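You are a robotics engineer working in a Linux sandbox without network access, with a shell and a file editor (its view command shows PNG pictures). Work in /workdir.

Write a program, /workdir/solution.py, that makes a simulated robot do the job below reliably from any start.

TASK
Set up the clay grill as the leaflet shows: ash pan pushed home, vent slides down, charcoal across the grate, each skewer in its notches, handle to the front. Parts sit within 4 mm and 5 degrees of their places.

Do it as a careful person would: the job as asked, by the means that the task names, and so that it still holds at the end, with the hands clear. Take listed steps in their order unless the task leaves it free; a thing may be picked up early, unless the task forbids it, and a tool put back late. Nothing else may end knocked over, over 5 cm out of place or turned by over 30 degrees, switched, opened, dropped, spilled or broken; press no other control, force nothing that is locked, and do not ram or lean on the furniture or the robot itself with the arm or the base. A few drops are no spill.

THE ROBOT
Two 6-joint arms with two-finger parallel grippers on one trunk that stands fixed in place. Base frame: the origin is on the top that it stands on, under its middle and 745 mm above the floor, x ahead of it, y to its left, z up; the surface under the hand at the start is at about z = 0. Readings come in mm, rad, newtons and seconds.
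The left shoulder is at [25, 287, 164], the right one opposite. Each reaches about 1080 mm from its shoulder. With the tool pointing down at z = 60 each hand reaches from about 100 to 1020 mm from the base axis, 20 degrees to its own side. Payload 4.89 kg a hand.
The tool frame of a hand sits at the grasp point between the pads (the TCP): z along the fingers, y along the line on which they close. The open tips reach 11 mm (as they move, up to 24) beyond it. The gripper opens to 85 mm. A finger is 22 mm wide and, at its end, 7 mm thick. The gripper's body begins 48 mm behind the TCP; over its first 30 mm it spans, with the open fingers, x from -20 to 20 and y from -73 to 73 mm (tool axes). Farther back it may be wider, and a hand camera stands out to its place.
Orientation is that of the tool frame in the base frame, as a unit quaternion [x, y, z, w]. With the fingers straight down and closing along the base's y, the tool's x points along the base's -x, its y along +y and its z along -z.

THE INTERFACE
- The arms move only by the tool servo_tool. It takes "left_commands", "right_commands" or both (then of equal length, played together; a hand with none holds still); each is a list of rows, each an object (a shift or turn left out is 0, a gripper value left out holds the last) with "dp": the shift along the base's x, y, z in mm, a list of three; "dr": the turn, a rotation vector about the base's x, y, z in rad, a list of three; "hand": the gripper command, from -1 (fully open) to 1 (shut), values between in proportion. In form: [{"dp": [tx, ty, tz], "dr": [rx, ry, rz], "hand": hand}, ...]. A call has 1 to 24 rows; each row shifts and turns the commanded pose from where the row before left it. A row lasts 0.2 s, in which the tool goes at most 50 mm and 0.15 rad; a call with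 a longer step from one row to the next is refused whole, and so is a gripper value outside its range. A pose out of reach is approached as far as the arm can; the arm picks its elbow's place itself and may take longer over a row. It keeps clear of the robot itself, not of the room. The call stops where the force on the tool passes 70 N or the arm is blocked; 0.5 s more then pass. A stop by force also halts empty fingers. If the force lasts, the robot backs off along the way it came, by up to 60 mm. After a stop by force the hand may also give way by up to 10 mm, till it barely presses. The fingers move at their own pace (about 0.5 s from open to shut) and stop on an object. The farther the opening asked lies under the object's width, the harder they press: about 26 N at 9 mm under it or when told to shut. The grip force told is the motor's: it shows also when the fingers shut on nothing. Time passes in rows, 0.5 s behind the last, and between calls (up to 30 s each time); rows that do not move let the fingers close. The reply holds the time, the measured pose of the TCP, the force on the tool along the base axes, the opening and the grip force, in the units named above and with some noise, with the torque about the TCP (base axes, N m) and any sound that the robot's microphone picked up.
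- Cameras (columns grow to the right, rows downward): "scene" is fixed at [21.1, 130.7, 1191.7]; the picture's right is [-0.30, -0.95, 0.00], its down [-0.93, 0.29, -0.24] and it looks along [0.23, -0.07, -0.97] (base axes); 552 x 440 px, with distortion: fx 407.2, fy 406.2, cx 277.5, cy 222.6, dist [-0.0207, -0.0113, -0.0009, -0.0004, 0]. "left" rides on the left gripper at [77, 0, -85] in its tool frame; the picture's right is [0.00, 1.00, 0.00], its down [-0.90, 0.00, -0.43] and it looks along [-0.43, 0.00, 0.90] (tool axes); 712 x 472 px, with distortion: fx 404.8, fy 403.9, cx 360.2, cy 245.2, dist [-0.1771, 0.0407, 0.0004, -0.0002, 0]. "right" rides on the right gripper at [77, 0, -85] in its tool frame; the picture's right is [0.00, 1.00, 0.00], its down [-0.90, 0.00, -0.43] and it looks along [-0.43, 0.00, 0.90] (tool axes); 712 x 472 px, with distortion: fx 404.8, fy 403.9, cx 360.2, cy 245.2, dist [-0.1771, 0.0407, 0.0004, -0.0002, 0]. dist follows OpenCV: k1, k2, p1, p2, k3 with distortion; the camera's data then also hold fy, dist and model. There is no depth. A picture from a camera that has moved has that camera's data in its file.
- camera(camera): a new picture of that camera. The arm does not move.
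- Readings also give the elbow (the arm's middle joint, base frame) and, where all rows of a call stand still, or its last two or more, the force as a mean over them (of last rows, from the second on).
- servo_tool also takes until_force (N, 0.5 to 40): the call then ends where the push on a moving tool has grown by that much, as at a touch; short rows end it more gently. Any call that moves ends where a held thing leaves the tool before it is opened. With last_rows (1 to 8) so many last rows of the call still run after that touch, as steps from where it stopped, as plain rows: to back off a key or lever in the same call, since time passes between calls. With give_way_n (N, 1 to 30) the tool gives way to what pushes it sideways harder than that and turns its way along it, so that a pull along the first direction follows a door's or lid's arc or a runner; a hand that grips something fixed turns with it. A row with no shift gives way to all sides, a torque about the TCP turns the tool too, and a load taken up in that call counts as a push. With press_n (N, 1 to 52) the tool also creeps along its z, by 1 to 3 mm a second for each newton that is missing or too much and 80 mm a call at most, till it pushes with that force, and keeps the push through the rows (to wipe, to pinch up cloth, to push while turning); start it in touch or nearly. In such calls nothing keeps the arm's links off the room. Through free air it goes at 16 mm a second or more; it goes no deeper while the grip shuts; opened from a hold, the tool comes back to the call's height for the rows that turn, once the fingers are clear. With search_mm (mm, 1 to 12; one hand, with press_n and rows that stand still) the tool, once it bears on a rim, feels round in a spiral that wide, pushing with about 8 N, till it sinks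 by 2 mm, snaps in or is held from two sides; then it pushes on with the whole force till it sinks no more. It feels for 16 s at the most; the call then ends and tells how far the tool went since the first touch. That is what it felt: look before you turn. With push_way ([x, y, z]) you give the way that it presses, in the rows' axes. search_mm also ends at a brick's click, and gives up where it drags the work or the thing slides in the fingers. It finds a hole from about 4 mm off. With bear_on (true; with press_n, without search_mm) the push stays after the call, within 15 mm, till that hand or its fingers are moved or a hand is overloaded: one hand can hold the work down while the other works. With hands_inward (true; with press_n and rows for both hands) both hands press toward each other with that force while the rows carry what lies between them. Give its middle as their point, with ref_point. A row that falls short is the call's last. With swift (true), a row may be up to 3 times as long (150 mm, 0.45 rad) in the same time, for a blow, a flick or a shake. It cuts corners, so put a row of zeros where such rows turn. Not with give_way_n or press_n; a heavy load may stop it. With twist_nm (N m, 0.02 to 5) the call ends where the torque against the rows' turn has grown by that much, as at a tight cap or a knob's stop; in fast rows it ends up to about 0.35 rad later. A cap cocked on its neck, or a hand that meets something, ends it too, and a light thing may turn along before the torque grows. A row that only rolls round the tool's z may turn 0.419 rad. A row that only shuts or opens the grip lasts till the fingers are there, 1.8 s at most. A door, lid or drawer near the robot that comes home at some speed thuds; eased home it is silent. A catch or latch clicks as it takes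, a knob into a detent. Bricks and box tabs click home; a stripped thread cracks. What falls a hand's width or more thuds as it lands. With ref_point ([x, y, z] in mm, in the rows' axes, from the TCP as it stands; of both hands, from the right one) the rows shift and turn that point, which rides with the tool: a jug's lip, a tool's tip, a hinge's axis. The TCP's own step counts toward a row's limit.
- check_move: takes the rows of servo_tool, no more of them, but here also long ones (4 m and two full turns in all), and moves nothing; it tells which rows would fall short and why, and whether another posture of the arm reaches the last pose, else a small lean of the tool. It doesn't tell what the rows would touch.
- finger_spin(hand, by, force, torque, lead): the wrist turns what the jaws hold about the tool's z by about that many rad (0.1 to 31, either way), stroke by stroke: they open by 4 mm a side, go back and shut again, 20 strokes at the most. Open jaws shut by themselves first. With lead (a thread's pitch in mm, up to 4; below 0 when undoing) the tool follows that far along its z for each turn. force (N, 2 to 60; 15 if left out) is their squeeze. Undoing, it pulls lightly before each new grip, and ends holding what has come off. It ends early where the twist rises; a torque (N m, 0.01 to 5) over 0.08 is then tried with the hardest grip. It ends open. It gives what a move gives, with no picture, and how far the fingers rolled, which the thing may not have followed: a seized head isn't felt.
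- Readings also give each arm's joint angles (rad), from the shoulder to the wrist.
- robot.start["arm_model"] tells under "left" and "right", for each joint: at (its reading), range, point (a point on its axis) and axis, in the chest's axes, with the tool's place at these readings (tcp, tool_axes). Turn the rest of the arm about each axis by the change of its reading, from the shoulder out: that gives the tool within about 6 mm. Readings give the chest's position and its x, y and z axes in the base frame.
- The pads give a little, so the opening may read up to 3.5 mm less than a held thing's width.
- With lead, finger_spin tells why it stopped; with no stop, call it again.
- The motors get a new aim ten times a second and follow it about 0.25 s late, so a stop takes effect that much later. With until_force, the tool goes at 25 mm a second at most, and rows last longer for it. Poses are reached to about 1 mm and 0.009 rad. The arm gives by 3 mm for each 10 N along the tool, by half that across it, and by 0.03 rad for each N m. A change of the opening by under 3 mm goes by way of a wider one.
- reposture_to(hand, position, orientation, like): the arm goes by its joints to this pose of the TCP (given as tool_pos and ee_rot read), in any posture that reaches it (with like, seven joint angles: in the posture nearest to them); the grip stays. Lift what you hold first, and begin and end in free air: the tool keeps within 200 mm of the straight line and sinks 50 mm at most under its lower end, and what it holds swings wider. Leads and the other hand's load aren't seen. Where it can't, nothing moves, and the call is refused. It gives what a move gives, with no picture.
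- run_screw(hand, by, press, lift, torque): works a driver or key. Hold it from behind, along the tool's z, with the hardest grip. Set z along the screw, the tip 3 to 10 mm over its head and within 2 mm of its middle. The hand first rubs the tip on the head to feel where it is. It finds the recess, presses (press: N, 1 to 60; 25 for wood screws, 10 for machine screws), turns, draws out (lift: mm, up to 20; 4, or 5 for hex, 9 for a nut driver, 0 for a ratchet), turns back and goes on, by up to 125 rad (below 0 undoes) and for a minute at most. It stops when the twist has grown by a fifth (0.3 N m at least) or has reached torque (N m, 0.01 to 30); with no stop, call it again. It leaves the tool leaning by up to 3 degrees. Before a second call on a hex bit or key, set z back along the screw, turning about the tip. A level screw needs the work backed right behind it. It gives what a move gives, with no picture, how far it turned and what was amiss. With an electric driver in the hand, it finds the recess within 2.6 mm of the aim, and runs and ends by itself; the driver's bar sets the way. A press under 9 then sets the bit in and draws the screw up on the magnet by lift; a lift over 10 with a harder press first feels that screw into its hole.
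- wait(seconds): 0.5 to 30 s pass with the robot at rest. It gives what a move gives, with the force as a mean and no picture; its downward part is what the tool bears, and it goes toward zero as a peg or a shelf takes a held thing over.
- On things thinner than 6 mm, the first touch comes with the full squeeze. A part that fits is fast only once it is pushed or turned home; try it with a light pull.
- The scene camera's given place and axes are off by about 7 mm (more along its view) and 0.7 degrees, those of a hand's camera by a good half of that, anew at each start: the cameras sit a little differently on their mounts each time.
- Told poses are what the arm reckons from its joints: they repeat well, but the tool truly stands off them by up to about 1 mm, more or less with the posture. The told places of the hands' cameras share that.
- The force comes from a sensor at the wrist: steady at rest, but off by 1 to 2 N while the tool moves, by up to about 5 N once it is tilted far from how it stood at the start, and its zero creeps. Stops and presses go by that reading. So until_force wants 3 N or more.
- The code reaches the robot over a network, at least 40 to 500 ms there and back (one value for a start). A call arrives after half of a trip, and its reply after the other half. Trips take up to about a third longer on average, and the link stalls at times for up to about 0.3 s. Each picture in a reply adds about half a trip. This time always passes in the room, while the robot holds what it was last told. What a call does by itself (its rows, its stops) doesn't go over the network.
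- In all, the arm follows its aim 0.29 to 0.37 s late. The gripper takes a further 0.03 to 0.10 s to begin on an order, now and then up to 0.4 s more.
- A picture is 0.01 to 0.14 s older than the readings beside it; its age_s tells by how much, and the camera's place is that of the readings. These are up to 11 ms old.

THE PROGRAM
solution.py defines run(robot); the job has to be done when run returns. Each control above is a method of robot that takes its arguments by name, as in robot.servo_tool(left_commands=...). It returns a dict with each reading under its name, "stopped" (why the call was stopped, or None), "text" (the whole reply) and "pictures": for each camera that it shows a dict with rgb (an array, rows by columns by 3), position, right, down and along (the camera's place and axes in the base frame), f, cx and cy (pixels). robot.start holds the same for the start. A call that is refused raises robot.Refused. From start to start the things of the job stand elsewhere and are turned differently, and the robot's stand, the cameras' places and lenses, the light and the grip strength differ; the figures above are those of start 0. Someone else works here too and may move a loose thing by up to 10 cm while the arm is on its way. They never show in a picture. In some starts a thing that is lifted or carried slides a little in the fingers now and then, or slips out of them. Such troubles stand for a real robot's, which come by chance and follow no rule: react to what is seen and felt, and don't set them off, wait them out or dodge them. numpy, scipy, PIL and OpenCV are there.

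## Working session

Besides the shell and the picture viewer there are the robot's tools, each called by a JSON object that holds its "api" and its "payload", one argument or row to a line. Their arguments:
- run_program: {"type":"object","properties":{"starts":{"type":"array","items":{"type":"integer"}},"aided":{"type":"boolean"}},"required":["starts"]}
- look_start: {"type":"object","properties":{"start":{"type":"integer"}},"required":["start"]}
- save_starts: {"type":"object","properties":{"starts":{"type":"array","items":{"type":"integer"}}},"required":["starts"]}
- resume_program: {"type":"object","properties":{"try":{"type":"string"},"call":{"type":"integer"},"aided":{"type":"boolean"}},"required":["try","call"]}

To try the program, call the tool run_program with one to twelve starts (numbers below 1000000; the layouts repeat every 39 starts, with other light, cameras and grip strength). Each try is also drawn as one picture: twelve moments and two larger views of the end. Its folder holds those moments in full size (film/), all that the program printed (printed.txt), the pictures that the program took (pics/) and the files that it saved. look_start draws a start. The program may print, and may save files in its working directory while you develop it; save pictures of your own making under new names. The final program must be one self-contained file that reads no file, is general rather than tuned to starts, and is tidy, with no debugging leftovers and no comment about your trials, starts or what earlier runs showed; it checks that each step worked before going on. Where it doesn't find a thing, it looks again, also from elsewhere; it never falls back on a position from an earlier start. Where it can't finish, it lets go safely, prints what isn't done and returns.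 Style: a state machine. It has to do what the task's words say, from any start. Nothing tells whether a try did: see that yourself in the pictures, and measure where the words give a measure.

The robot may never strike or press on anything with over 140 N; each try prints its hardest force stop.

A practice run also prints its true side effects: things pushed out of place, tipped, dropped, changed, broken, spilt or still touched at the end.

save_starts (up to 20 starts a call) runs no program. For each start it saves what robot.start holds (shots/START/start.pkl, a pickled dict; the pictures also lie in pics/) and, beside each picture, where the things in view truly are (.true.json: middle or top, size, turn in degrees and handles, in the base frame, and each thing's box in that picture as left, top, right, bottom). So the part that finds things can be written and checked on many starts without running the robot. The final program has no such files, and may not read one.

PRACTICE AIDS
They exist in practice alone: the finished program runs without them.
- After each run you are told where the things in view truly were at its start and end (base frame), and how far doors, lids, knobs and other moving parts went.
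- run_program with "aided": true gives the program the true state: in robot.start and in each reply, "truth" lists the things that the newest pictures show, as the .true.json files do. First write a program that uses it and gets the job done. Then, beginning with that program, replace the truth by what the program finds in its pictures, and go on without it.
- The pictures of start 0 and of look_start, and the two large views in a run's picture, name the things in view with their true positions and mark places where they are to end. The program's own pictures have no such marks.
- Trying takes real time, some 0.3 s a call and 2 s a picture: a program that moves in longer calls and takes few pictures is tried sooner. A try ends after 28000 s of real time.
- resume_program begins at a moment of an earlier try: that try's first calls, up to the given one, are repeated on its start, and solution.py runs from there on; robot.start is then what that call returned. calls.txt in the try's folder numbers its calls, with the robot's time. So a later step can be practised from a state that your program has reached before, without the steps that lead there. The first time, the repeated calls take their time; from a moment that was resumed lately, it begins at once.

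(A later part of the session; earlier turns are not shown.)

```bash
cd /workdir; cat dev/src/70_job.py
```

```text
# -------------------------------------------------------------------------- the state machine

PARTS = Counter([FRAME, PAN, GRATE, LOG, LOG, LOG, BAR, BAR, DISH, *SKEWERS, SLIDE, SLIDE])
WHOLE_TABLE = (0, 820), (-880, 680)
SURVEY = [(520, 30), (230, 30), (230, 330), (520, 330)], [(520, -570), (230, -570), (230, -270), (520, -270)]
ALL_ROUND = (0, 0, 420), (-100, 0, 320), (50, 87, 320), (50, -87, 320)
HELD_FAST = np.array([0.8, 0.5, 0.2, 0.15 * DEG, 0.25 * DEG, 0.4 * DEG])
HELD_SLID = np.array([3.5, 0.8, 3.5, 0.4 * DEG, 4.5 * DEG, 1.0 * DEG])
SLIPS = [turn(Y, tip * DEG) @ shift(z=sink) for tip in (0, -9, 9, -20, 20) for sink in (0, 7)]
JOLTS = [shift(x, y, z) for x, y in ((0, 0), (8, 0), (-8, 0), (0, 8), (0, -8)) for z in (0, 9)]
MISTAKES = [turn(Z, math.pi), shift(20), shift(-20), shift(y=24), shift(y=-24)]
PROBES = (0, 0), (0, 0), (1.3, 0), (-1.3, 0), (0, 1.3), (0, -1.3)
LONGEST_PUSH = 42.0
PATIENCE = 30


def around(point, reach):
    return (point[0] - reach, point[0] + reach), (point[1] - reach, point[1] + reach)


class Job:
    """Each state is a method that does one thing, checks it and returns the next state."""

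    def __init__(self, robot):
        self.robot = robot
        self.shop = Workshop(robot)
        self.planner = Planner(self.shop)
        self.views, self.leads, self.suspects, self.lookouts = [], [], [], []
        self.plan, self.tries, self.setbacks, self.pushed = None, 0, 0, 0.0
        self.rejected, self.doubts = Counter(), []
        self.surveyed = self.reviewed = False

    def run(self):
        state = self.survey
        while state:
            try:
                state = state()
            except (Setback, self.robot.Refused) as trouble:
                print("Setback:", trouble)
                self.setbacks += 1
                if self.setbacks > PATIENCE + 3:
                    break
                state = self.recover
        undone = [goal.name for goal in GOALS if goal.name not in self.shop.seated or goal.name in self.doubts]
        print("Not done: " + ", ".join(undone) if undone else "The grill is set up.")

    # ---- getting to know the table

    def survey(self):
        """Pictures the whole table from above."""
        shop = self.shop
        self.views = [view for hand, spots in zip(shop.hands, SURVEY) for spot in spots
                      for view in shop.look_down(hand, *spot, 480)]
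        if not all(self.views_of(hand) for hand in shop.hands):
            raise Setback("a hand finds no way over the table")
        return self.find_grill

    def views_of(self, hand):
        return [view for view in self.views if view.mount is hand.mount]

    def find_grill(self):
        """Finds the two tall things, so that the hands can come lower."""
        shop = self.shop
        for hand in shop.hands:
            calibrate_by_pads(self.views_of(hand))
        shop.things = []
        area = WHOLE_TABLE
        for shape in (GRILL, LEAFLET):
            found = likely_places(self.views, shape, area, shop.solid(), 1)
            if not found:
                raise Setback(f"the {shape.name} is not to be seen")
            shop.things.append(Placed(shape, found[0][1]))
            x, y = found[0][1][:2, 3]
            area = (x - 150, x + 450), (y - 550, y + 600)
        shop.grill, shop.leaflet = shop.things
        shop.fence()
        return self.calibrate

    def calibrate(self):
        """Learns how each camera sits on its hand, from close views of the grill's rim."""
        shop, views = self.shop, list(self.views)
        for hand in shop.hands[::-1]:
            top, close = shop.grill.pose[:3, 3] + 115 * Z, []
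            for heading, height in ((-1.3, 240), (0, 190), (1.3, 240)):
                way = np.array([math.cos(heading), math.sin(heading), 0])
                poses = [station(top - 40 * way + (height + more) * Z, top + 45 * way, heading) for more in (0, 60)]
                close += shop.look_from(hand, poses)
            if calibrate_by_grill(self.views_of(hand) + close, shop.grill) < 0.7:
                raise Setback("the grill is not where it was seen")
            views += close
        locate(views, shop.leaflet, shop.grill.solid(), spread_of(3, 1))
        return self.find_front

    def find_front(self):
        """Tells the grill's front from its back by the seal over the slot."""
        shop, grill = self.shop, self.shop.grill
        if grill.pose[0, 1] < 0:
            grill.pose = grill.pose @ turn(Z, math.pi)
        front = front_shown(self.views, grill.pose)
        for far in (130, 190):
            if front is None:
                views = shop.look_near(moved(grill.pose, SEAL), [260 * Z - far * grill.pose[:3, 1]])
                front = front_shown(views, grill.pose)
        if front is None:
            raise Setback("the grill's near side is not to be seen")
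        if not front:
            grill.pose = grill.pose @ turn(Z, math.pi)
        return self.find_parts

    def missing(self):
        return PARTS - Counter(thing.shape for thing in self.shop.things)

    def search(self, views, area):
        """Adds those of the missing parts to what is known that some views show standing in an area."""
        shop, middle = self.shop, self.shop.grill.pose[1, 3]
        area = np.clip(area, [[0], [middle - 640]], [[850], [middle + 600]])
        for shape, count in self.missing().items() if views else ():
            shop.things += find_standing(views, shape, area, shop.solid(), count, shop.ground)

    def plan_sweep(self):
        """Lists the spots from above which the cameras see all of the table, ever more closely."""
        middle = self.shop.grill.pose[1, 3]
        self.lookouts = [(hand, x, middle + hand.arm.side * far, height)
                         for height in (480, 400, 330) for hand in self.shop.hands
                         for far in np.arange(0.3 * height, 560, 0.6 * height)
                         for x in np.arange(220, 700, 0.55 * height)]

    def find_parts(self):
        """Looks for the parts in the survey's views, together and one by one."""
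        self.search(self.views, around(self.shop.grill.pose[:2, 3], 700))
        for view in self.views:
            self.search([view], around(view.eye(), 300))
        self.surveyed = True
        self.plan_sweep()
        return self.take_stock

    def take_stock(self):
        """Where a part is missing, looks first where it was lost and then all over the table."""
        self.leads = [lead for lead in self.leads if lead.shape in self.missing()]
        if self.leads:
            return self.inspect
        if self.suspects:
            return self.second_look
        if self.lookouts and set(self.missing()) - {DISH}:
            return self.sweep
        self.shop.fence()
        return self.choose

    def sweep(self):
        for view in self.shop.look_down(*self.lookouts.pop(0)):
            self.search([view], around(view.eye(), 300))
        return self.take_stock

    def lose(self, thing):
        if thing in self.shop.things:
            self.shop.remove(thing)
        self.leads.append(thing)
        self.plan_sweep()

    def inspect(self):
        """Looks from all round at the place where a part was lost, and at what it may have struck."""
        shop, lead = self.shop, self.leads.pop()
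        spot = lead.pose[:3, 3] * (1, 1, 0)
        views, area = shop.look_near(spot, ALL_ROUND), around(spot, 220)
        shop.follow_grill(views, 2)
        self.search(views, area)
        for shape in self.missing() if views else ():
            shop.things += self.hunt(views, shape, area, lead)
        self.recheck(views, spot)
        return self.take_stock

    def hunt(self, views, shape, area, lead):
        """A part that has come to lie on others or is stuck on its way in, as a list of one or none."""
        shop = self.shop
        solid, bed = shop.solid(), shop.bed()
        seeds = [pose for level in (0, 64, 118) for _, pose in likely_places(views, shape, area, solid, 3, level, 0.3)]
        starts = [(settled(shape, seed, bed), bed) for seed in seeds + [lead.pose]]
        for goal in GOALS:
            if goal.shape is shape and goal.name not in shop.seated:
                entry = entry_poses(goal, shop.base(goal))
                starts += [(pose, shop.bed(shop.grill, *shop.all(FRAME))) for pose in stepwise(entry, 10)]
        found = []
        for start, obstacle in starts:
            thing = Placed(shape, start)
            fit = locate(views, thing, solid, spread_of(4, 5, 2.5, 2.5))
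            if fit.share > SURE and thing.sunk(obstacle + TABLE) < 3:
                found.append((fit.balance(), thing))
        return [max(found, key=lambda pair: pair[0])[1]] if found else []

    def recheck(self, views, spot):
        """Measures the loose parts near a spot anew, and notes the seated ones that seem out of place."""
        shop = self.shop
        for thing in shop.loose(*GRIPS):
            if thing.solid().distance(spot[None])[0] < 150:
                self.measure(views, thing, shop.solid(thing), 2.5)
        for goal in GOALS:
            if goal.name in shop.seated and goal.name not in self.doubts:
                thing = shop.seated[goal.name]
                copy = Placed(thing.shape, thing.pose)
                share, seen = self.gauge(views, copy, shop.solid(thing))
                if seen > 8 and (share < 0.6 or self.flaw(copy, goal, 1.2)):
                    self.suspects.append((goal, copy.pose))

    def second_look(self):
        """Looks closely at a seated part that seemed out of place; it counts as loose if that is borne out."""
        shop, (goal, seemed) = self.shop, self.suspects.pop(0)
        thing = shop.seated.get(goal.name)
        if thing:
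            offsets = [(shop.grill.pose @ turn(Z, way))[:3, :3] @ goal.seen_from for way in (-0.6, 0.6)]
            views = shop.look_near(thing.pose[:3, 3], offsets)
            shop.follow_grill(views, 2)
            copy = Placed(thing.shape, thing.pose)
            share, seen = self.gauge(views, copy, shop.solid(thing))
            if seen > 30 and share < 0.45:
                self.lose(thing)
            elif share > SURE and self.flaw(copy, goal, 1.2) and apart(copy.pose, seemed)[0] < 3:
                print("Moved:", self.flaw(copy, goal))
                thing.pose = copy.pose
                shop.unseat(thing)
        return self.take_stock

    # ---- putting one part in its place

    def choose(self):
        """Plans the next move toward the leaflet's first open step."""
        shop = self.shop
        goal = next((goal for goal in GOALS if goal.name not in shop.seated), None)
        if goal is None:
            return self.finish if self.reviewed else self.review
        if goal.shape is PAN and self.pushed < LONGEST_PUSH and self.planner.push_needed()[1]:
            return self.make_room
        place = (shop.base(goal) @ goal.place)[:3, 3]
        almost = [thing for thing in shop.loose(goal.shape) if math.dist(thing.pose[:3, 3], place) < 12]
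        if almost and not self.flaw(almost[0], goal):
            shop.seated[goal.name] = almost[0]
            return self.choose
        self.plan = None if almost and self.rejected[goal.name] > 3 else self.planner.next_move(goal)
        self.tries, self.reviewed = 0, False
        if self.plan:
            return self.approach
        if almost:
            shop.seated[goal.name] = almost[0]
            self.doubts.append(goal.name)
            return self.choose
        print(f"There is no way to bring the {goal.name} to its place." if shop.loose(goal.shape)
              else f"The {goal.name} is not to be seen.")
        return self.finish

    def make_room(self):
        """Pushes the leaflet a little to the side, where it stands in the ash pan's way."""
        shop, leaflet = self.shop, self.shop.leaflet
        side, far = self.planner.push_needed()
        far = min(far + 4, LONGEST_PUSH - self.pushed)
        self.pushed += far
        edge = moved(leaflet.pose, (side * 210, 0, 130))
        hands = sorted(shop.hands, key=lambda hand: math.dist(hand.arm.base, edge))
        for hand, push in itertools.product(hands, PUSHES[side]):
            start, end = (leaflet.pose @ shift(-side * way) @ push.tool for way in (0, PUSH_GAP + far))
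            if Space(hand.arm, shop.room(leaflet), None, [0]).least([start, end]) < 5:
                continue
            if shop.reach(hand, shift(z=80) @ start, [start, end]):
                hand.set_gap(0)
                hand.feel_to([start], 15, "the leaflet's edge")
                hand.follow([end], step=3, until_force=8)
                leaflet.pose = leaflet.pose @ shift(-side * max(0, apart(start, hand.pose)[0] - PUSH_GAP))
                hand.move([start, shift(z=80) @ start], step=15)
                hand.set_gap(FULL_GAP)
                views = shop.look_near(edge, [leaflet.pose[:3, :3] @ (0, far, 300) for far in (-60, -200)])
                locate(views, leaflet, shop.solid(leaflet), spread_of(3, 2))
                break
        return self.choose

    def measure(self, views, thing, solid, sideways):
        """Fits a loose thing anew. Where the newest view doesn't bear it out, it is lost."""
        tilted = thing.pose[2, 2] < 0.9999
        near, far = (spread_of(way, way * (40 / thing.shape.radius + 0.12), 0.3 + tilted, tilted)
                     for way in (sideways, 4))
        refit(views, thing, solid, near, far, [thing.pose @ mistake for mistake in MISTAKES])
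        share, seen = support(views[-1:], thing, solid)
        if seen > 20 and share < 0.55:
            self.lose(thing)
        return thing in self.shop.things

    def approach(self):
        """Brings the hand before the thing and measures it anew, from afar and from close by."""
        shop, (_, thing, hand, grip, _, poses) = self.shop, self.plan
        hand.set_gap(FULL_GAP)
        if not any(shop.reach(hand, backed(thing.pose @ grip.tool, distance), poses)
                   for distance in (STANDOFF + 0.7 * thing.shape.radius, STANDOFF)):
            raise Setback(f"there is no way to the {thing.shape.name}")
        views = [shop.look(hand)]
        self.confirm(views, 2.5)
        hand.set_gap(grip.opening)
        hand.move([backed(thing.pose @ grip.tool, 34)])
        self.confirm(views + [shop.look(hand)], 1.25)
        return self.grip

    def confirm(self, views, sideways):
        """Makes sure that the thing to be taken stands as the plan has it."""
        _, thing, _, grip, _, poses = self.plan
        seen = self.measure(views, thing, self.shop.solid(thing), sideways)
        distance, angle = apart(thing.pose @ grip.tool, poses[0])
        if not seen or distance > 10 or angle > 12 * DEG:
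            raise Setback(f"the {thing.shape.name} is not where it was seen")

    def grip(self):
        """Takes hold of the thing and lifts it clear."""
        shop, (_, thing, hand, grip, *_) = self.shop, self.plan
        tool = thing.pose @ grip.tool
        lift = lift_off(hand.arm, shop.room(thing), thing, grip)
        if not lift and not shop.in_slot(thing):
            raise Setback(f"the {thing.shape.name} lies under something")
        hand.feel_to([backed(tool, 28), tool], 5, "the " + thing.shape.name)
        if thing.shape in SKEWERS:
            hand.pinch(grip.width)
        else:
            hand.set_gap(0)
        if not hand.holds() or not fits(hand.gap, grip):
            self.lose(thing)
            raise Setback(f"the fingers read {hand.gap} mm on the {thing.shape.name}")
        hand.load, hand.held_gap = Placed(thing.shape, inverse(hand.aim) @ thing.pose, held=True), hand.gap
        shop.remove(thing)
        if shop.in_slot(thing):
            self.withdraw()
        else:
            hand.move(lift, step=10)
        return self.carry

    def entry(self):
        """The tool poses that take the held part along its entry."""
        hand, goal = self.plan.hand, self.plan.goal
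        return [pose @ inverse(hand.load.pose) for pose in entry_poses(goal, self.shop.base(goal))]

    def withdraw(self):
        """Takes the held part back along its entry, from where it has got to."""
        hand, entry = self.plan.hand, self.entry()
        way = stepwise(entry, 6)[:-1]
        passed = np.argmin([apart(pose, hand.pose)[0] for pose in way])
        hand.move(way[:max(passed, 1)][::-1], step=12)

    def carry(self):
        if not self.shop.reach(self.plan.hand, self.entry()[0], self.entry()):
            raise Setback(f"there is no way to carry the {self.plan.goal.shape.name}")
        return self.align if self.plan.goal.name else self.seat

    def align(self):
        """Measures the part in the hand and the grill under it, until the part stands true before its entry."""
        shop, (_, thing, hand, grip, goal, _) = self.shop, self.plan
        views = []
        for _ in range(3):
            views.append(shop.look(hand))
            believed = hand.load.pose
            starts = [slip @ believed for slip in SLIPS]
            share = refit(views, hand.load, shop.solid(), HELD_FAST, HELD_SLID, starts).share
            if share < 0.48 or abs(hand.gap - hand.held_gap) > 1.5:
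                hand.load.pose = believed
                raise Setback(f"the {thing.shape.name} is no longer held as it was taken")
            shop.follow_grill(views[-1:], 0.6, hand.load.solid().at(hand.pose))
            held = grip._replace(tool=inverse(hand.load.pose))
            if place_room(hand.arm, shop.room(), MAST, held, goal, shop.base(goal))[0] < -3:
                raise Setback(f"the {thing.shape.name} has slid too far in the fingers")
            distance, angle = apart(hand.aim, self.entry()[0])
            hand.move(self.entry()[:1], step=8, spin=0.05)
            if distance < 2.5 and angle < 2 * DEG:
                break
        return self.seat

    def seat(self):
        """Moves the part along its entry until it meets something, which should be its place.

        The move ends sooner where the fingers' knuckles would shove the grill.
        """
        shop, (_, thing, hand, grip, goal, _) = self.shop, self.plan
        probe = shift(*shop.base(goal)[:3, :2] @ PROBES[self.tries])
        *way, home = [probe @ pose for pose in self.entry()]
        inward = unit(home[:3, 3] - way[-1][:3, 3])
        near, beyond = (shift(*depth * inward) @ home for depth in (-goal.short - 6, 3.5 if goal.name else 12))
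        end = next((pose for pose in straight(beyond, near, 0.5)
                    if shop.grill.solid().gap(moved_balls(pose, bulk_of(hand_balls(grip.width)))) > 1.2), near)
        if not hand.follow([*way, near], step=4, until_force=goal.push):
            hand.follow([end], step=1.5, until_force=goal.push)
        if not hand.holds():
            raise Setback(f"the {thing.shape.name} has left the fingers")
        short = (home[:3, 3] - hand.pose[:3, 3]) @ inward
        if short < goal.short or not goal.name:
            return self.release
        self.tries += 1
        self.withdraw()
        if self.tries == len(PROBES):
            raise Setback(f"the {thing.shape.name} stays {short:.0f} mm short of its place")
        return self.align

    def release(self):
        """Lets go of the part and draws the hand back."""
        shop, (_, thing, hand, grip, goal, _) = self.shop, self.plan
        thing.pose = shop.base(goal) @ goal.place
        hand.load = None
        shop.things.append(thing)
        hand.set_gap(release_gap(grip))
        hand.move([backed(hand.aim, 25)], step=8)
        hand.move([backed(hand.aim, STANDOFF - 25)])
        hand.set_gap(FULL_GAP)
        return self.verify if goal.name else self.sight_grill

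    def verify(self):
        """Looks from two sides whether the part sits in its place; else it counts as loose again."""
        shop, (_, thing, hand, _, goal, _) = self.shop, self.plan
        views = [shop.look(hand)]
        views += shop.look_at(hand, thing.pose[:3, 3], shop.grill.pose[:3, :3] @ goal.seen_from)
        grill = shop.follow_grill(views, 3)
        thing.pose = shop.base(goal) @ goal.place
        if grill.seen > 60 and grill.share < 0.5 or self.gauge(views, thing, shop.solid(thing)).share < 0.5:
            self.lose(thing)
            raise Setback(f"the {goal.name} is not seen in its place")
        if self.flaw(thing, goal):
            self.rejected[goal.name] += 1
            raise Setback(self.flaw(thing, goal))
        shop.seated[goal.name] = thing
        return self.choose

    def gauge(self, views, thing, solid):
        """Fits a part that should sit where it is believed to, but may stand proud or askew."""
        starts = [jolt @ thing.pose for jolt in JOLTS]
        return refit(views, thing, solid, spread_of(1.2, 1, 0.3, 0.2), spread_of(3, 3, 3, 2), starts)

    def flaw(self, thing, goal, lenience=1.0):
        """How far a part is off its place, in words; None where it sits well."""
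        place = self.shop.base(goal) @ goal.place
        step, spin = min((difference(place, thing.pose @ spin) for spin in thing.shape.turns),
                         key=lambda pair: np.linalg.norm(pair[1]))
        angle = np.linalg.norm(spin) / DEG
        if max(math.hypot(*step[:2]) / 3.2, abs(step[2]) / 3.5, angle / 4) > lenience:
            return f"the {goal.name} lies {np.linalg.norm(step):.0f} mm and {angle:.0f} degrees off its place"
        return None

    def review(self):
        """Looks over the finished grill once more."""
        shop = self.shop
        spot = shop.grill.pose[:3, 3] + 60 * Z
        views = shop.look_near(spot, ALL_ROUND[1:])
        shop.follow_grill(views, 2)
        self.recheck(views, spot)
        self.reviewed = True
        return self.take_stock

    # ---- after a setback

    def recover(self):
        """Sets down what a hand still holds, or frees the hand and looks again."""
        shop = self.shop
        reply = self.robot.wait(seconds=1)
        for hand in shop.hands:
            hand.read(reply)
            hand.aim = hand.pose
        if self.plan:
            self.planner.shun(self.plan)
            hand = self.plan.hand
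            if hand.load and hand.holds():
                plan = self.planner.set_down(self.plan) if self.setbacks < PATIENCE else None
                self.plan, self.tries = plan or self.plan, 0
                return self.carry if plan else self.let_go
        return self.free_hand

    def let_go(self):
        """Lowers what a hand holds until it rests on something."""
        hand = self.plan.hand
        lowest = moved(hand.pose @ hand.load.pose, hand.load.shape.balls[:, :3])[:, 2].min()
        hand.follow([shift(z=-lowest - 3) @ hand.aim], step=4, until_force=4)
        return self.free_hand

    def free_hand(self):
        """Opens the working hand and draws it back from the things."""
        if self.plan:
            (_, thing, hand, grip, *_), self.plan = self.plan, None
            if hand.load:
                thing.pose, hand.load = hand.pose @ hand.load.pose, None
                self.lose(thing)
            if hand.gap < release_gap(grip):
                hand.set_gap(release_gap(grip))
            if self.shop.space(hand).clearance(backed(hand.aim)) > self.shop.space(hand).clearance(hand.aim):
                hand.follow([backed(hand.aim)], step=15)
            hand.set_gap(FULL_GAP)
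        if self.setbacks >= PATIENCE:
            return self.finish
        return self.sight_grill if self.surveyed else self.survey

    def sight_grill(self):
        """Makes sure of the grill's place, for it may have been shifted."""
        shop = self.shop
        views = shop.look_near(shop.grill.pose[:3, 3], [(0, 0, 420)])
        shop.follow_grill(views, 3, far=105)
        return self.take_stock

    def finish(self):
        """Takes both hands out of the way."""
        for hand in self.shop.hands:
            self.shop.retire(hand)
        return None


def run(robot):
    Job(robot).run()
```

```bash
cd /workdir; cat dev/src/50_vision.py
```

```text
# ------------------------------------------------------------------------------------- seeing

CAMERA_MOUNT = shift(76.7, 0, -84.4) @ turn(Y, -math.asin(0.4302)) @ turn(Z, math.pi / 2)


class Placed:
    """A thing with its pose: in the base frame or, while a hand holds it, in the tool frame."""

    def __init__(self, shape, pose, held=False):
        self.shape, self.pose, self.held = shape, pose, held

    def solid(self):
        return self.shape.solid.at(self.pose)

    def balls(self):
        return moved_balls(self.pose, self.shape.balls)

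    def sunk(self, solid):
        """How deep the thing and a solid reach into each other."""
        near = solid.near(self.balls(), 0)
        return -min(near.gap(self.balls()), self.solid().distance(near.skin(11.0)).min(initial=0))

    def pivot(self):
        """The frame in which the pose is corrected."""
        return np.eye(4) if self.held else shift(*self.pose[:3, 3])

    def correct(self, step):
        self.pose = self.pivot() @ nudge(step) @ inverse(self.pivot()) @ self.pose


class View:
    """A picture of a hand camera, with what of the robot stood in its way."""

    def __init__(self, picture, position, mount, gap, arms):
        self.rgb = cv2.GaussianBlur(picture["rgb"].astype(np.float32), (0, 0), 0.6)
        self.focus, self.centre = (picture["f"], picture["fy"]), (picture["cx"], picture["cy"])
        self.bend = picture["dist"][:4]
        axes = Rotation.from_matrix(np.c_[picture["right"], picture["down"], picture["along"]])
        self.tool = shift(*position)
        self.tool[:3, :3] = axes.as_matrix() @ CAMERA_MOUNT[:3, :3].T
        self.mount, self.gap = mount, gap
        self.fingers = (finger_pads(gap) + finger_mounts(gap)).at(self.tool)
        self.arms = arms
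        self.colours = None
        streaks = cv2.blur(self.rgb.sum(2), (1, 5))[::3]
        self.grain = 1.5 * float(np.percentile(np.abs(streaks[:, 2:] - streaks[:, :-2]), 30)) + 0.1

    def camera(self):
        return self.tool @ self.mount.pose

    def eye(self):
        return self.camera()[:3, 3]

    def project(self, points):
        """The pixels of points, and which of them lie in the picture."""
        local = moved(inverse(self.camera()), points)
        x, y = local[:, :2].T / np.maximum(local[:, 2], 1.0)
        k1, k2, p1, p2 = self.bend
        square = x * x + y * y
        scale = 1 + k1 * square + k2 * square ** 2
        bent = np.c_[x * scale + 2 * p1 * x * y + p2 * (square + 2 * x * x),
                     y * scale + 2 * p2 * x * y + p1 * (square + 2 * y * y)]
        pixels = bent * self.focus + self.centre
        size = np.array(self.rgb.shape[1::-1])
        return pixels, (local[:, 2] > 20) & (pixels > 3).all(1) & (pixels < size - 4).all(1)

    def hidden(self, points, solid):
        return (self.fingers.grown(1.5) + self.arms + solid).crossed(self.eye(), points)

    def colour_map(self):
        """Brightness, redness and greenness of each pixel against the table's wood."""
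        if self.colours is None:
            level = np.log(self.rgb + 0.04 * np.percentile(self.rgb, 75))
            colours = level @ np.float32([[1 / 3, 1, -0.5], [1 / 3, 0, 1], [1 / 3, -1, -0.5]])
            some = colours[:300:3, ::3].reshape(-1, 3)
            warm = (some[:, 1] > 0.33) & (np.abs(some[:, 2]) < 0.2)
            self.colours = colours - np.median(some[warm] if warm.any() else some, axis=0)
        return self.colours


def sample(image, pixels):
    pixels = pixels.astype(np.float32)
    return cv2.remap(image, pixels[..., 0], pixels[..., 1], cv2.INTER_LINEAR,
                     borderMode=cv2.BORDER_REPLICATE)


def tinted(colours, tint):
    """How far colours are of a tint, from 0 to 1."""
    low, high = np.array(TINTS[tint]).T
    off = np.maximum(low - colours, colours - high) / TINT_BLUR
    return (1 - off.max(-1)).clip(0, 1).astype(np.float32)


class Chart:
    """The pictures laid onto a level plane, each spot from the camera most nearly above it."""

    def __init__(self, views, area, height, cell, solid):
        (x0, x1), (y0, y1) = area
        self.cell = cell
        self.spots = np.dstack(np.meshgrid(np.arange(x0, x1, cell), np.arange(y0, y1, cell), [height]))
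        size, thin = self.spots.shape[:2], max(1, round(7 / cell))
        coarse = self.spots[::thin, ::thin]
        self.colours, best = np.zeros((*size, 3), np.float32), np.zeros(size)
        for view in views:
            rays = coarse - view.eye()
            merit = -rays[..., 2] / np.linalg.norm(rays, axis=2) ** 2
            merit *= view.project(coarse.reshape(-1, 3))[1].reshape(merit.shape)
            merit[merit > 0] *= ~view.hidden(coarse[merit > 0], solid)
            merit = cv2.erode(merit, np.ones((2, 2)), anchor=(0, 0))
            merit = merit.repeat(thin, 0).repeat(thin, 1)[:size[0], :size[1]]
            better = merit > best
            pixels = np.zeros((*size, 2))
            pixels[better] = view.project(self.spots[better])[0]
            self.colours[better] = sample(view.colour_map(), pixels)[better]
            best[better] = merit[better]
        self.seen = best > 0

    def share(self, tint):
        return np.where(self.seen, tinted(self.colours, tint), np.float32(0.25))

    def matches(self, look, symmetry, count):
        """The best places for a look, as pairs of score and pose."""
        reach = max(np.linalg.norm(np.array(solid.edges())[..., :2], axis=2).max() for *_, solid in look)
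        ticks = np.arange(-math.ceil(reach / self.cell + 7), math.ceil(reach / self.cell + 8)) * self.cell
        plane = np.dstack(np.meshgrid(ticks, ticks, [0.0]))
        stencils = []
        for tint, weight, solid in look:
            flat = Solid(solid.poses, solid.halves + 999 * Z)
            distance = flat.distance(plane.reshape(-1, 3)).reshape(plane.shape[:2])
            inside = (0.5 - distance / self.cell).clip(0, 1)
            stencil = inside / inside.sum()
            if tint != "wood":
                around = (distance > 1.5 * self.cell) & (distance < 6 * self.cell)
                stencil -= around / around.sum()
            stencils.append((self.share(tint), (weight * stencil).astype(np.float32)))
        steps = math.ceil(2 * math.pi / symmetry * reach / (2.2 * self.cell))
        best, yaws = np.full(self.seen.shape, -1, np.float32), np.zeros(self.seen.shape)
        middle = (len(ticks) // 2,) * 2
        for yaw in np.arange(steps) * 2 * math.pi / symmetry / steps:
            spin = cv2.getRotationMatrix2D(middle, -yaw / DEG, 1)
            score = sum(cv2.filter2D(share, -1, cv2.warpAffine(stencil, spin, stencil.shape))
                        for share, stencil in stencils)
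            yaws[score > best] = yaw
            best = np.maximum(best, score)
        found = []
        for _ in range(count):
            row, column = np.unravel_index(best.argmax(), best.shape)
            found.append((float(best[row, column]), standing(*self.spots[row, column, :2], yaws[row, column])))
            cv2.circle(best, (int(column), int(row)), round(24 / self.cell), -1, -1)
        return found


class Trace:
    """How strong the picture's edges are across each edge mark of a thing, within a reach."""

    STEP = 0.5

    def __init__(self, view, thing, solid, spread, reach):
        parent = view.tool if thing.held else np.eye(4)
        pose, eye = parent @ thing.pose, view.eye()
        rows = thing.shape.edges_seen(moved(inverse(pose), eye))
        points, ways = moved(pose, rows[:, :3]), rows[:, 3:6] @ pose[:3, :3].T
        pixels, keep = view.project(points)
        if thing.shape is not PADS:
            keep[keep] = ~view.hidden(points[keep], solid)
        rows, points, ways, pixels = rows[keep], points[keep], ways[keep], pixels[keep]
        along = view.project(points + ways)[0] - pixels
        self.weights = rows[:, 7] * (np.linalg.norm(along, axis=1) * rows[:, 6] / 4).clip(0, 1)
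        along = unit(along)
        across = along[:, ::-1] * (-1, 1)
        pull = np.stack([((view.project(points + 0.1 * axis)[0] - pixels) * across).sum(1) / 0.1
                         for axis in (X, Y, Z)], axis=1)
        self.slopes = {}
        for item, frame, sign in ((thing, parent @ thing.pivot(), 1), (view.mount, view.tool @ view.mount.pivot(), -1)):
            moments = np.cross(points - frame[:3, 3], pull)
            self.slopes[item] = sign * np.c_[pull @ frame[:3, :3], moments @ frame[:3, :3]]
        swing = np.linalg.norm(self.slopes[thing] * spread, axis=1).max(initial=0)
        self.reach = math.ceil(min(reach + 2.2 * swing, 90))
        self.pixels, self.across, self.vagueness = pixels, across, 1 + np.abs(rows[:, 8:9]) / 8
        if len(points):
            self.measure(view, along)

    def measure(self, view, along):
        """An edge counts as far as it stands out of the grain, and a mark as far as it lies in the light."""
        offsets = np.arange(-self.reach - 1.5, self.reach + 1.6, self.STEP)
        line = self.pixels[:, None] + offsets[:, None] * self.across[:, None]
        profile = sum(sample(view.rgb, line + step * along[:, None]) for step in np.linspace(-4.5, 4.5, 7)) / 7
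        change = profile[:, 4:] - profile[:, :-4]
        level = uniform_filter1d(profile, 25, axis=1)[:, 2:-2] + 10
        shading = (change * unit(level)).sum(2)
        contrast = np.sqrt(shading ** 2 + 9 * ((change ** 2).sum(2) - shading ** 2).clip(0))
        before, middle, after = contrast[:, :-2], contrast[:, 1:-1], contrast[:, 2:]
        peak = (middle > before) & (middle >= after)
        fine = 0.5 * (before - after) / np.minimum(before - 2 * middle + after, -1e-6)
        self.places = offsets[3:-3] + self.STEP * fine * peak
        faint = np.hypot(0.08 * np.linalg.norm(level[:, 1:-1], axis=2), 2.5 * view.grain)
        self.strength = peak * middle ** 4 / (middle ** 4 + faint ** 4)
        light = profile[:, np.abs(offsets) < 4].mean(2).max(1)
        self.light = light ** 2 / (light ** 2 + (10 * view.grain) ** 2)

    def scores(self, offsets, blur):
        """The edge strength met by each column of offsets."""
        width = 2 * round(blur / self.STEP) + 1
        table = uniform_filter1d(maximum_filter1d(self.strength, width, axis=1), width, axis=1)
        table[:, [0, -1]] = table.mean(1, keepdims=True)
        columns = ((offsets + self.reach) / self.STEP + 0.5).astype(int).clip(0, table.shape[1] - 1)
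        return self.weights @ np.take_along_axis(table, columns, axis=1)

    def nearest(self, offsets, width):
        """For each mark, the way to the likeliest edge and how far it can be trusted.

        Shading makes the outline of a round thing vaguer than an edge.
        """
        misses = self.places - offsets[:, None]
        trust = self.strength * np.exp(-0.5 * (misses / width / self.vagueness) ** 2)
        best = trust.argmax(1)[:, None]
        return (np.take_along_axis(table, best, axis=1)[:, 0] for table in (misses, trust))


def traces(views, thing, solid, spread=0.0, reach=5.0):
    found = [Trace(view, thing, solid, spread, reach) for view in views]
    return [trace for trace in found if trace.weights.sum() > 0.5]


def rough_fit(views, thing, solid, spread):
    """Moves a thing to where most of its edges are met, by a narrowing random search."""
    found = traces(views, thing, solid, spread)
    if not found:
        return
    random = np.random.default_rng(0)
    total = sum(trace.weights.sum() for trace in found)
    swing = max(trace.reach for trace in found) - 5
    best, scale = np.zeros((1, 6)), 1.1
    while True:
        steps = np.r_[best, best[random.integers(len(best), size=900)] + scale * random.normal(size=(900, 6))]
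        steps *= spread > 0
        blur = max(0.7, 0.11 * scale * swing)
        score = sum(trace.scores(trace.slopes[thing] @ (steps * spread).T, blur) for trace in found)
        best = steps[np.argsort(0.004 * (steps ** 2).sum(1) - score / total)[:25]]
        if scale * swing < 1.5:
            break
        scale *= 0.45
    thing.correct(best[0] * spread)


def fine_fit(sights, spreads, widths=(1.6, 1.0)):
    """Adjusts poses and camera mounts, each within its spread, till the edges match."""
    items = list(spreads)
    spread = np.concatenate([spreads[item] for item in items])
    done = np.zeros(len(spread))
    for width in widths:
        found = [trace for sight in sights for trace in traces(*sight, reach=2 + 2 * width)]
        slopes = [np.hstack([trace.slopes.get(item, np.zeros((len(trace.weights), 6))) for item in items])
                  * spread for trace in found]
        step = np.zeros(len(spread))
        for _ in range(5):
            stiffness, push = np.eye(len(spread)), -(done + step)
            for trace, slope in zip(found, slopes):
                misses, trust = trace.nearest(slope @ step, width)
                weighted = slope.T * trust * trace.weights
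                stiffness, push = stiffness + weighted @ slope, push + weighted @ misses
            step += np.linalg.solve(stiffness, push)
        done += step
        for item, part in zip(items, (step * spread).reshape(-1, 6)):
            item.correct(part)


SURE = 0.7


class Support(namedtuple("Support", "share seen")):
    """The share of a thing's edge marks that the pictures bear out, and how many of them are in view."""

    def balance(self):
        """The marks that are borne out less those that are not."""
        return self.seen * (2 * self.share - 1)


def support(views, thing, solid):
    """Marks that run one way can't show a shift along it, so the way that is least borne out counts most."""
    met, shown = np.zeros((2, 3, 3))
    for trace in traces(views, thing, solid):
        _, trust = trace.nearest(np.zeros(len(trace.weights)), 1.3)
        ways, trust = unit(trace.slopes[thing][:, :3]), (trust / 0.6).clip(0, 1)
        weights = trace.weights * trace.light
        met += ways.T * weights * trust @ ways
        shown += ways.T * weights @ ways
    share = met.trace() / (shown.trace() + 3)
    weakest = eigh(met + 2 * share * np.eye(3), shown + 2 * np.eye(3), eigvals_only=True)[0]
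    return Support(0.3 * share + 0.7 * weakest, shown.trace())


def spread_of(sideways, spin, rise=0.0, tilt=0.0):
    return np.array([sideways, sideways, rise, tilt * DEG, tilt * DEG, spin * DEG])


def locate(views, thing, solid, spread):
    """Fits one thing to the pictures and returns its support."""
    rough_fit(views, thing, solid, spread)
    fine_fit([(views, thing, solid)], {thing: spread})
    return support(views, thing, solid)


def make_pads():
    tip, inner = tip_reach(FULL_GAP), FULL_GAP / 2
    lines = [((11, side * y, tip - 34), (11, side * y, tip - 5)) for side in (-1, 1) for y in (inner, inner + 7)]
    lines += [((-7, side * inner, tip), (7, side * inner, tip)) for side in (-1, 1)]
    lines += [((-11, side * inner, tip - 30), (-11, side * inner, tip - 5)) for side in (-1, 1)]
    return Shape("finger pads", finger_pads(FULL_GAP), None, lines, outline=0, spacing=1.5)


PADS = make_pads()


def best_fit(views, thing, solid, spread, starts):
    """Fits a thing from each of some poses, keeps the best fit and returns its support."""
    fits = []
    for thing.pose in starts:
        fits.append((locate(views, thing, solid, spread), thing.pose))
    best, thing.pose = max(fits, key=lambda fit: fit[0].balance())
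    return best


def refit(views, thing, solid, near, far, starts):
    """Fits a thing near where it is believed to be, unless a wider fit from other starts is clearly better."""
    first = locate(views, thing, solid, near)
    if first.share > 0.92 or not starts:
        return first
    rival = Placed(thing.shape, thing.pose, thing.held)
    second = best_fit(views, rival, solid, far, starts)
    if second.share < first.share + 0.1 or second.balance() < first.balance() + 0.14 * max(first.seen, second.seen):
        return first
    thing.pose = rival.pose
    return second


def calibrate_by_pads(views):
    """Corrects the place of a camera on its hand by where it shows the open fingers."""
    pads, spread = Placed(PADS, np.eye(4), held=True), spread_of(2.5, 0, 4)
    best_fit(views[:2], pads, Solid(), spread, [shift(x, y) for x in range(-10, 11, 5) for y in range(-10, 11, 5)])
    best_fit(views, pads, Solid(), spread, [shift(*pads.pose[:2, 3], z) for z in range(-18, 19, 4)])
    views[0].mount.correct(np.r_[-pads.pose[:3, 3], 0, 0, 0])


def calibrate_by_grill(views, grill):
    """Corrects a camera's mount and the grill's pose together, and returns the grill's support."""
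    pads = Placed(PADS, np.eye(4), held=True)
    rough_fit(views, grill, Solid(), spread_of(4, 2))
    spreads = {grill: spread_of(5, 2, 0.3), views[0].mount: spread_of(3, 0.5, 3, 0.5)}
    for widths in ((7, 7, 5, 4), (2.5, 1.6, 1, 1)):
        fine_fit([(views, grill, Solid()), (views[-1:], pads, Solid())], spreads, widths)
    return min(support([view], grill, Solid()).share for view in views[-2:])


def likely_places(views, shape, area, solid, count, level=0.0, least=0.45):
    """Where in an area and on a level the pictures have the look of a shape, as pairs of score and pose."""
    height, cell, patches = shape.look
    symmetry = 2 if shape in SKEWERS else len(shape.turns)
    found = Chart(views, area, level + height, cell, solid).matches(patches, symmetry, count)
    flips = (0, math.pi) if shape in SKEWERS else (0,)
    return [(score, pose @ turn(Z, flip)) for score, pose in found if score > least for flip in flips]


def find_standing(views, shape, area, solid, count, ground):
    """Up to so many things of a shape that stand in an area beside a solid, the surest first."""
    cell = shape.look[1]
    spread = spread_of(1.3 * cell, 40 * cell / shape.radius + 0.5)
    found = []
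    for score, pose in likely_places(views, shape, area, solid, count + 3):
        thing = Placed(shape, pose @ shift(z=ground(pose) + shape.height))
        share = locate(views, thing, solid, spread).share
        if share > SURE:
            found.append((score + 2 * share, thing))
    things = []
    for _, thing in sorted(found, key=lambda pair: -pair[0]):
        if thing.sunk(solid) < 3:
            things.append(thing)
            solid += thing.solid()
    return things[:count]


def settled(shape, pose, bed):
    """The pose in which a thing comes to rest when it is let down level onto a solid."""
    level = standing(*pose[:2, 3], yaw_of(pose))
    points = moved(level, shape.skin[:, :3])
    needs = bed.heights(points) - points[:, 2]
    plane = np.c_[np.ones(len(points)), points[:, :2] - pose[:2, 3]]
    rise, *slope = linprog(plane.mean(0), -plane, -needs, bounds=[(0, None), (-0.6, 0.6), (-0.6, 0.6)]).x
    return shift(*pose[:2, 3], rise) @ turn(np.arctan([slope[1], -slope[0], 0]), 1) @ turn(Z, yaw_of(pose))


def front_shown(views, pose):
    """Whether the grill's side toward -y of a pose bears the red seal; None where none shows it."""
    seal = moved(pose, [SEAL + (x, 0, z) for x in (-3, 0, 3) for z in (-3, 0, 3)])
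    shares = []
    for view in views:
        pixels, inside = view.project(seal)
        facing = unit(view.eye() - seal[4]) @ -pose[:3, 1]
        if facing > 0.22 and inside.all() and not view.hidden(seal, Solid()).any():
            shares.append(tinted(sample(view.colour_map(), pixels[None]), "red").mean())
    return bool(max(shares) > 0.4) if shares else None


def station(eye, target, heading):
    """The tool pose with the camera at an eye, looking at a target, its fingers on one side."""
    along = unit(np.subtract(target, eye))
    right = unit(np.cross([math.cos(heading), math.sin(heading), 0], along))
    camera = shift(*eye)
    camera[:3, :3] = np.c_[right, np.cross(along, right), along]
    return camera @ inverse(CAMERA_MOUNT)
```

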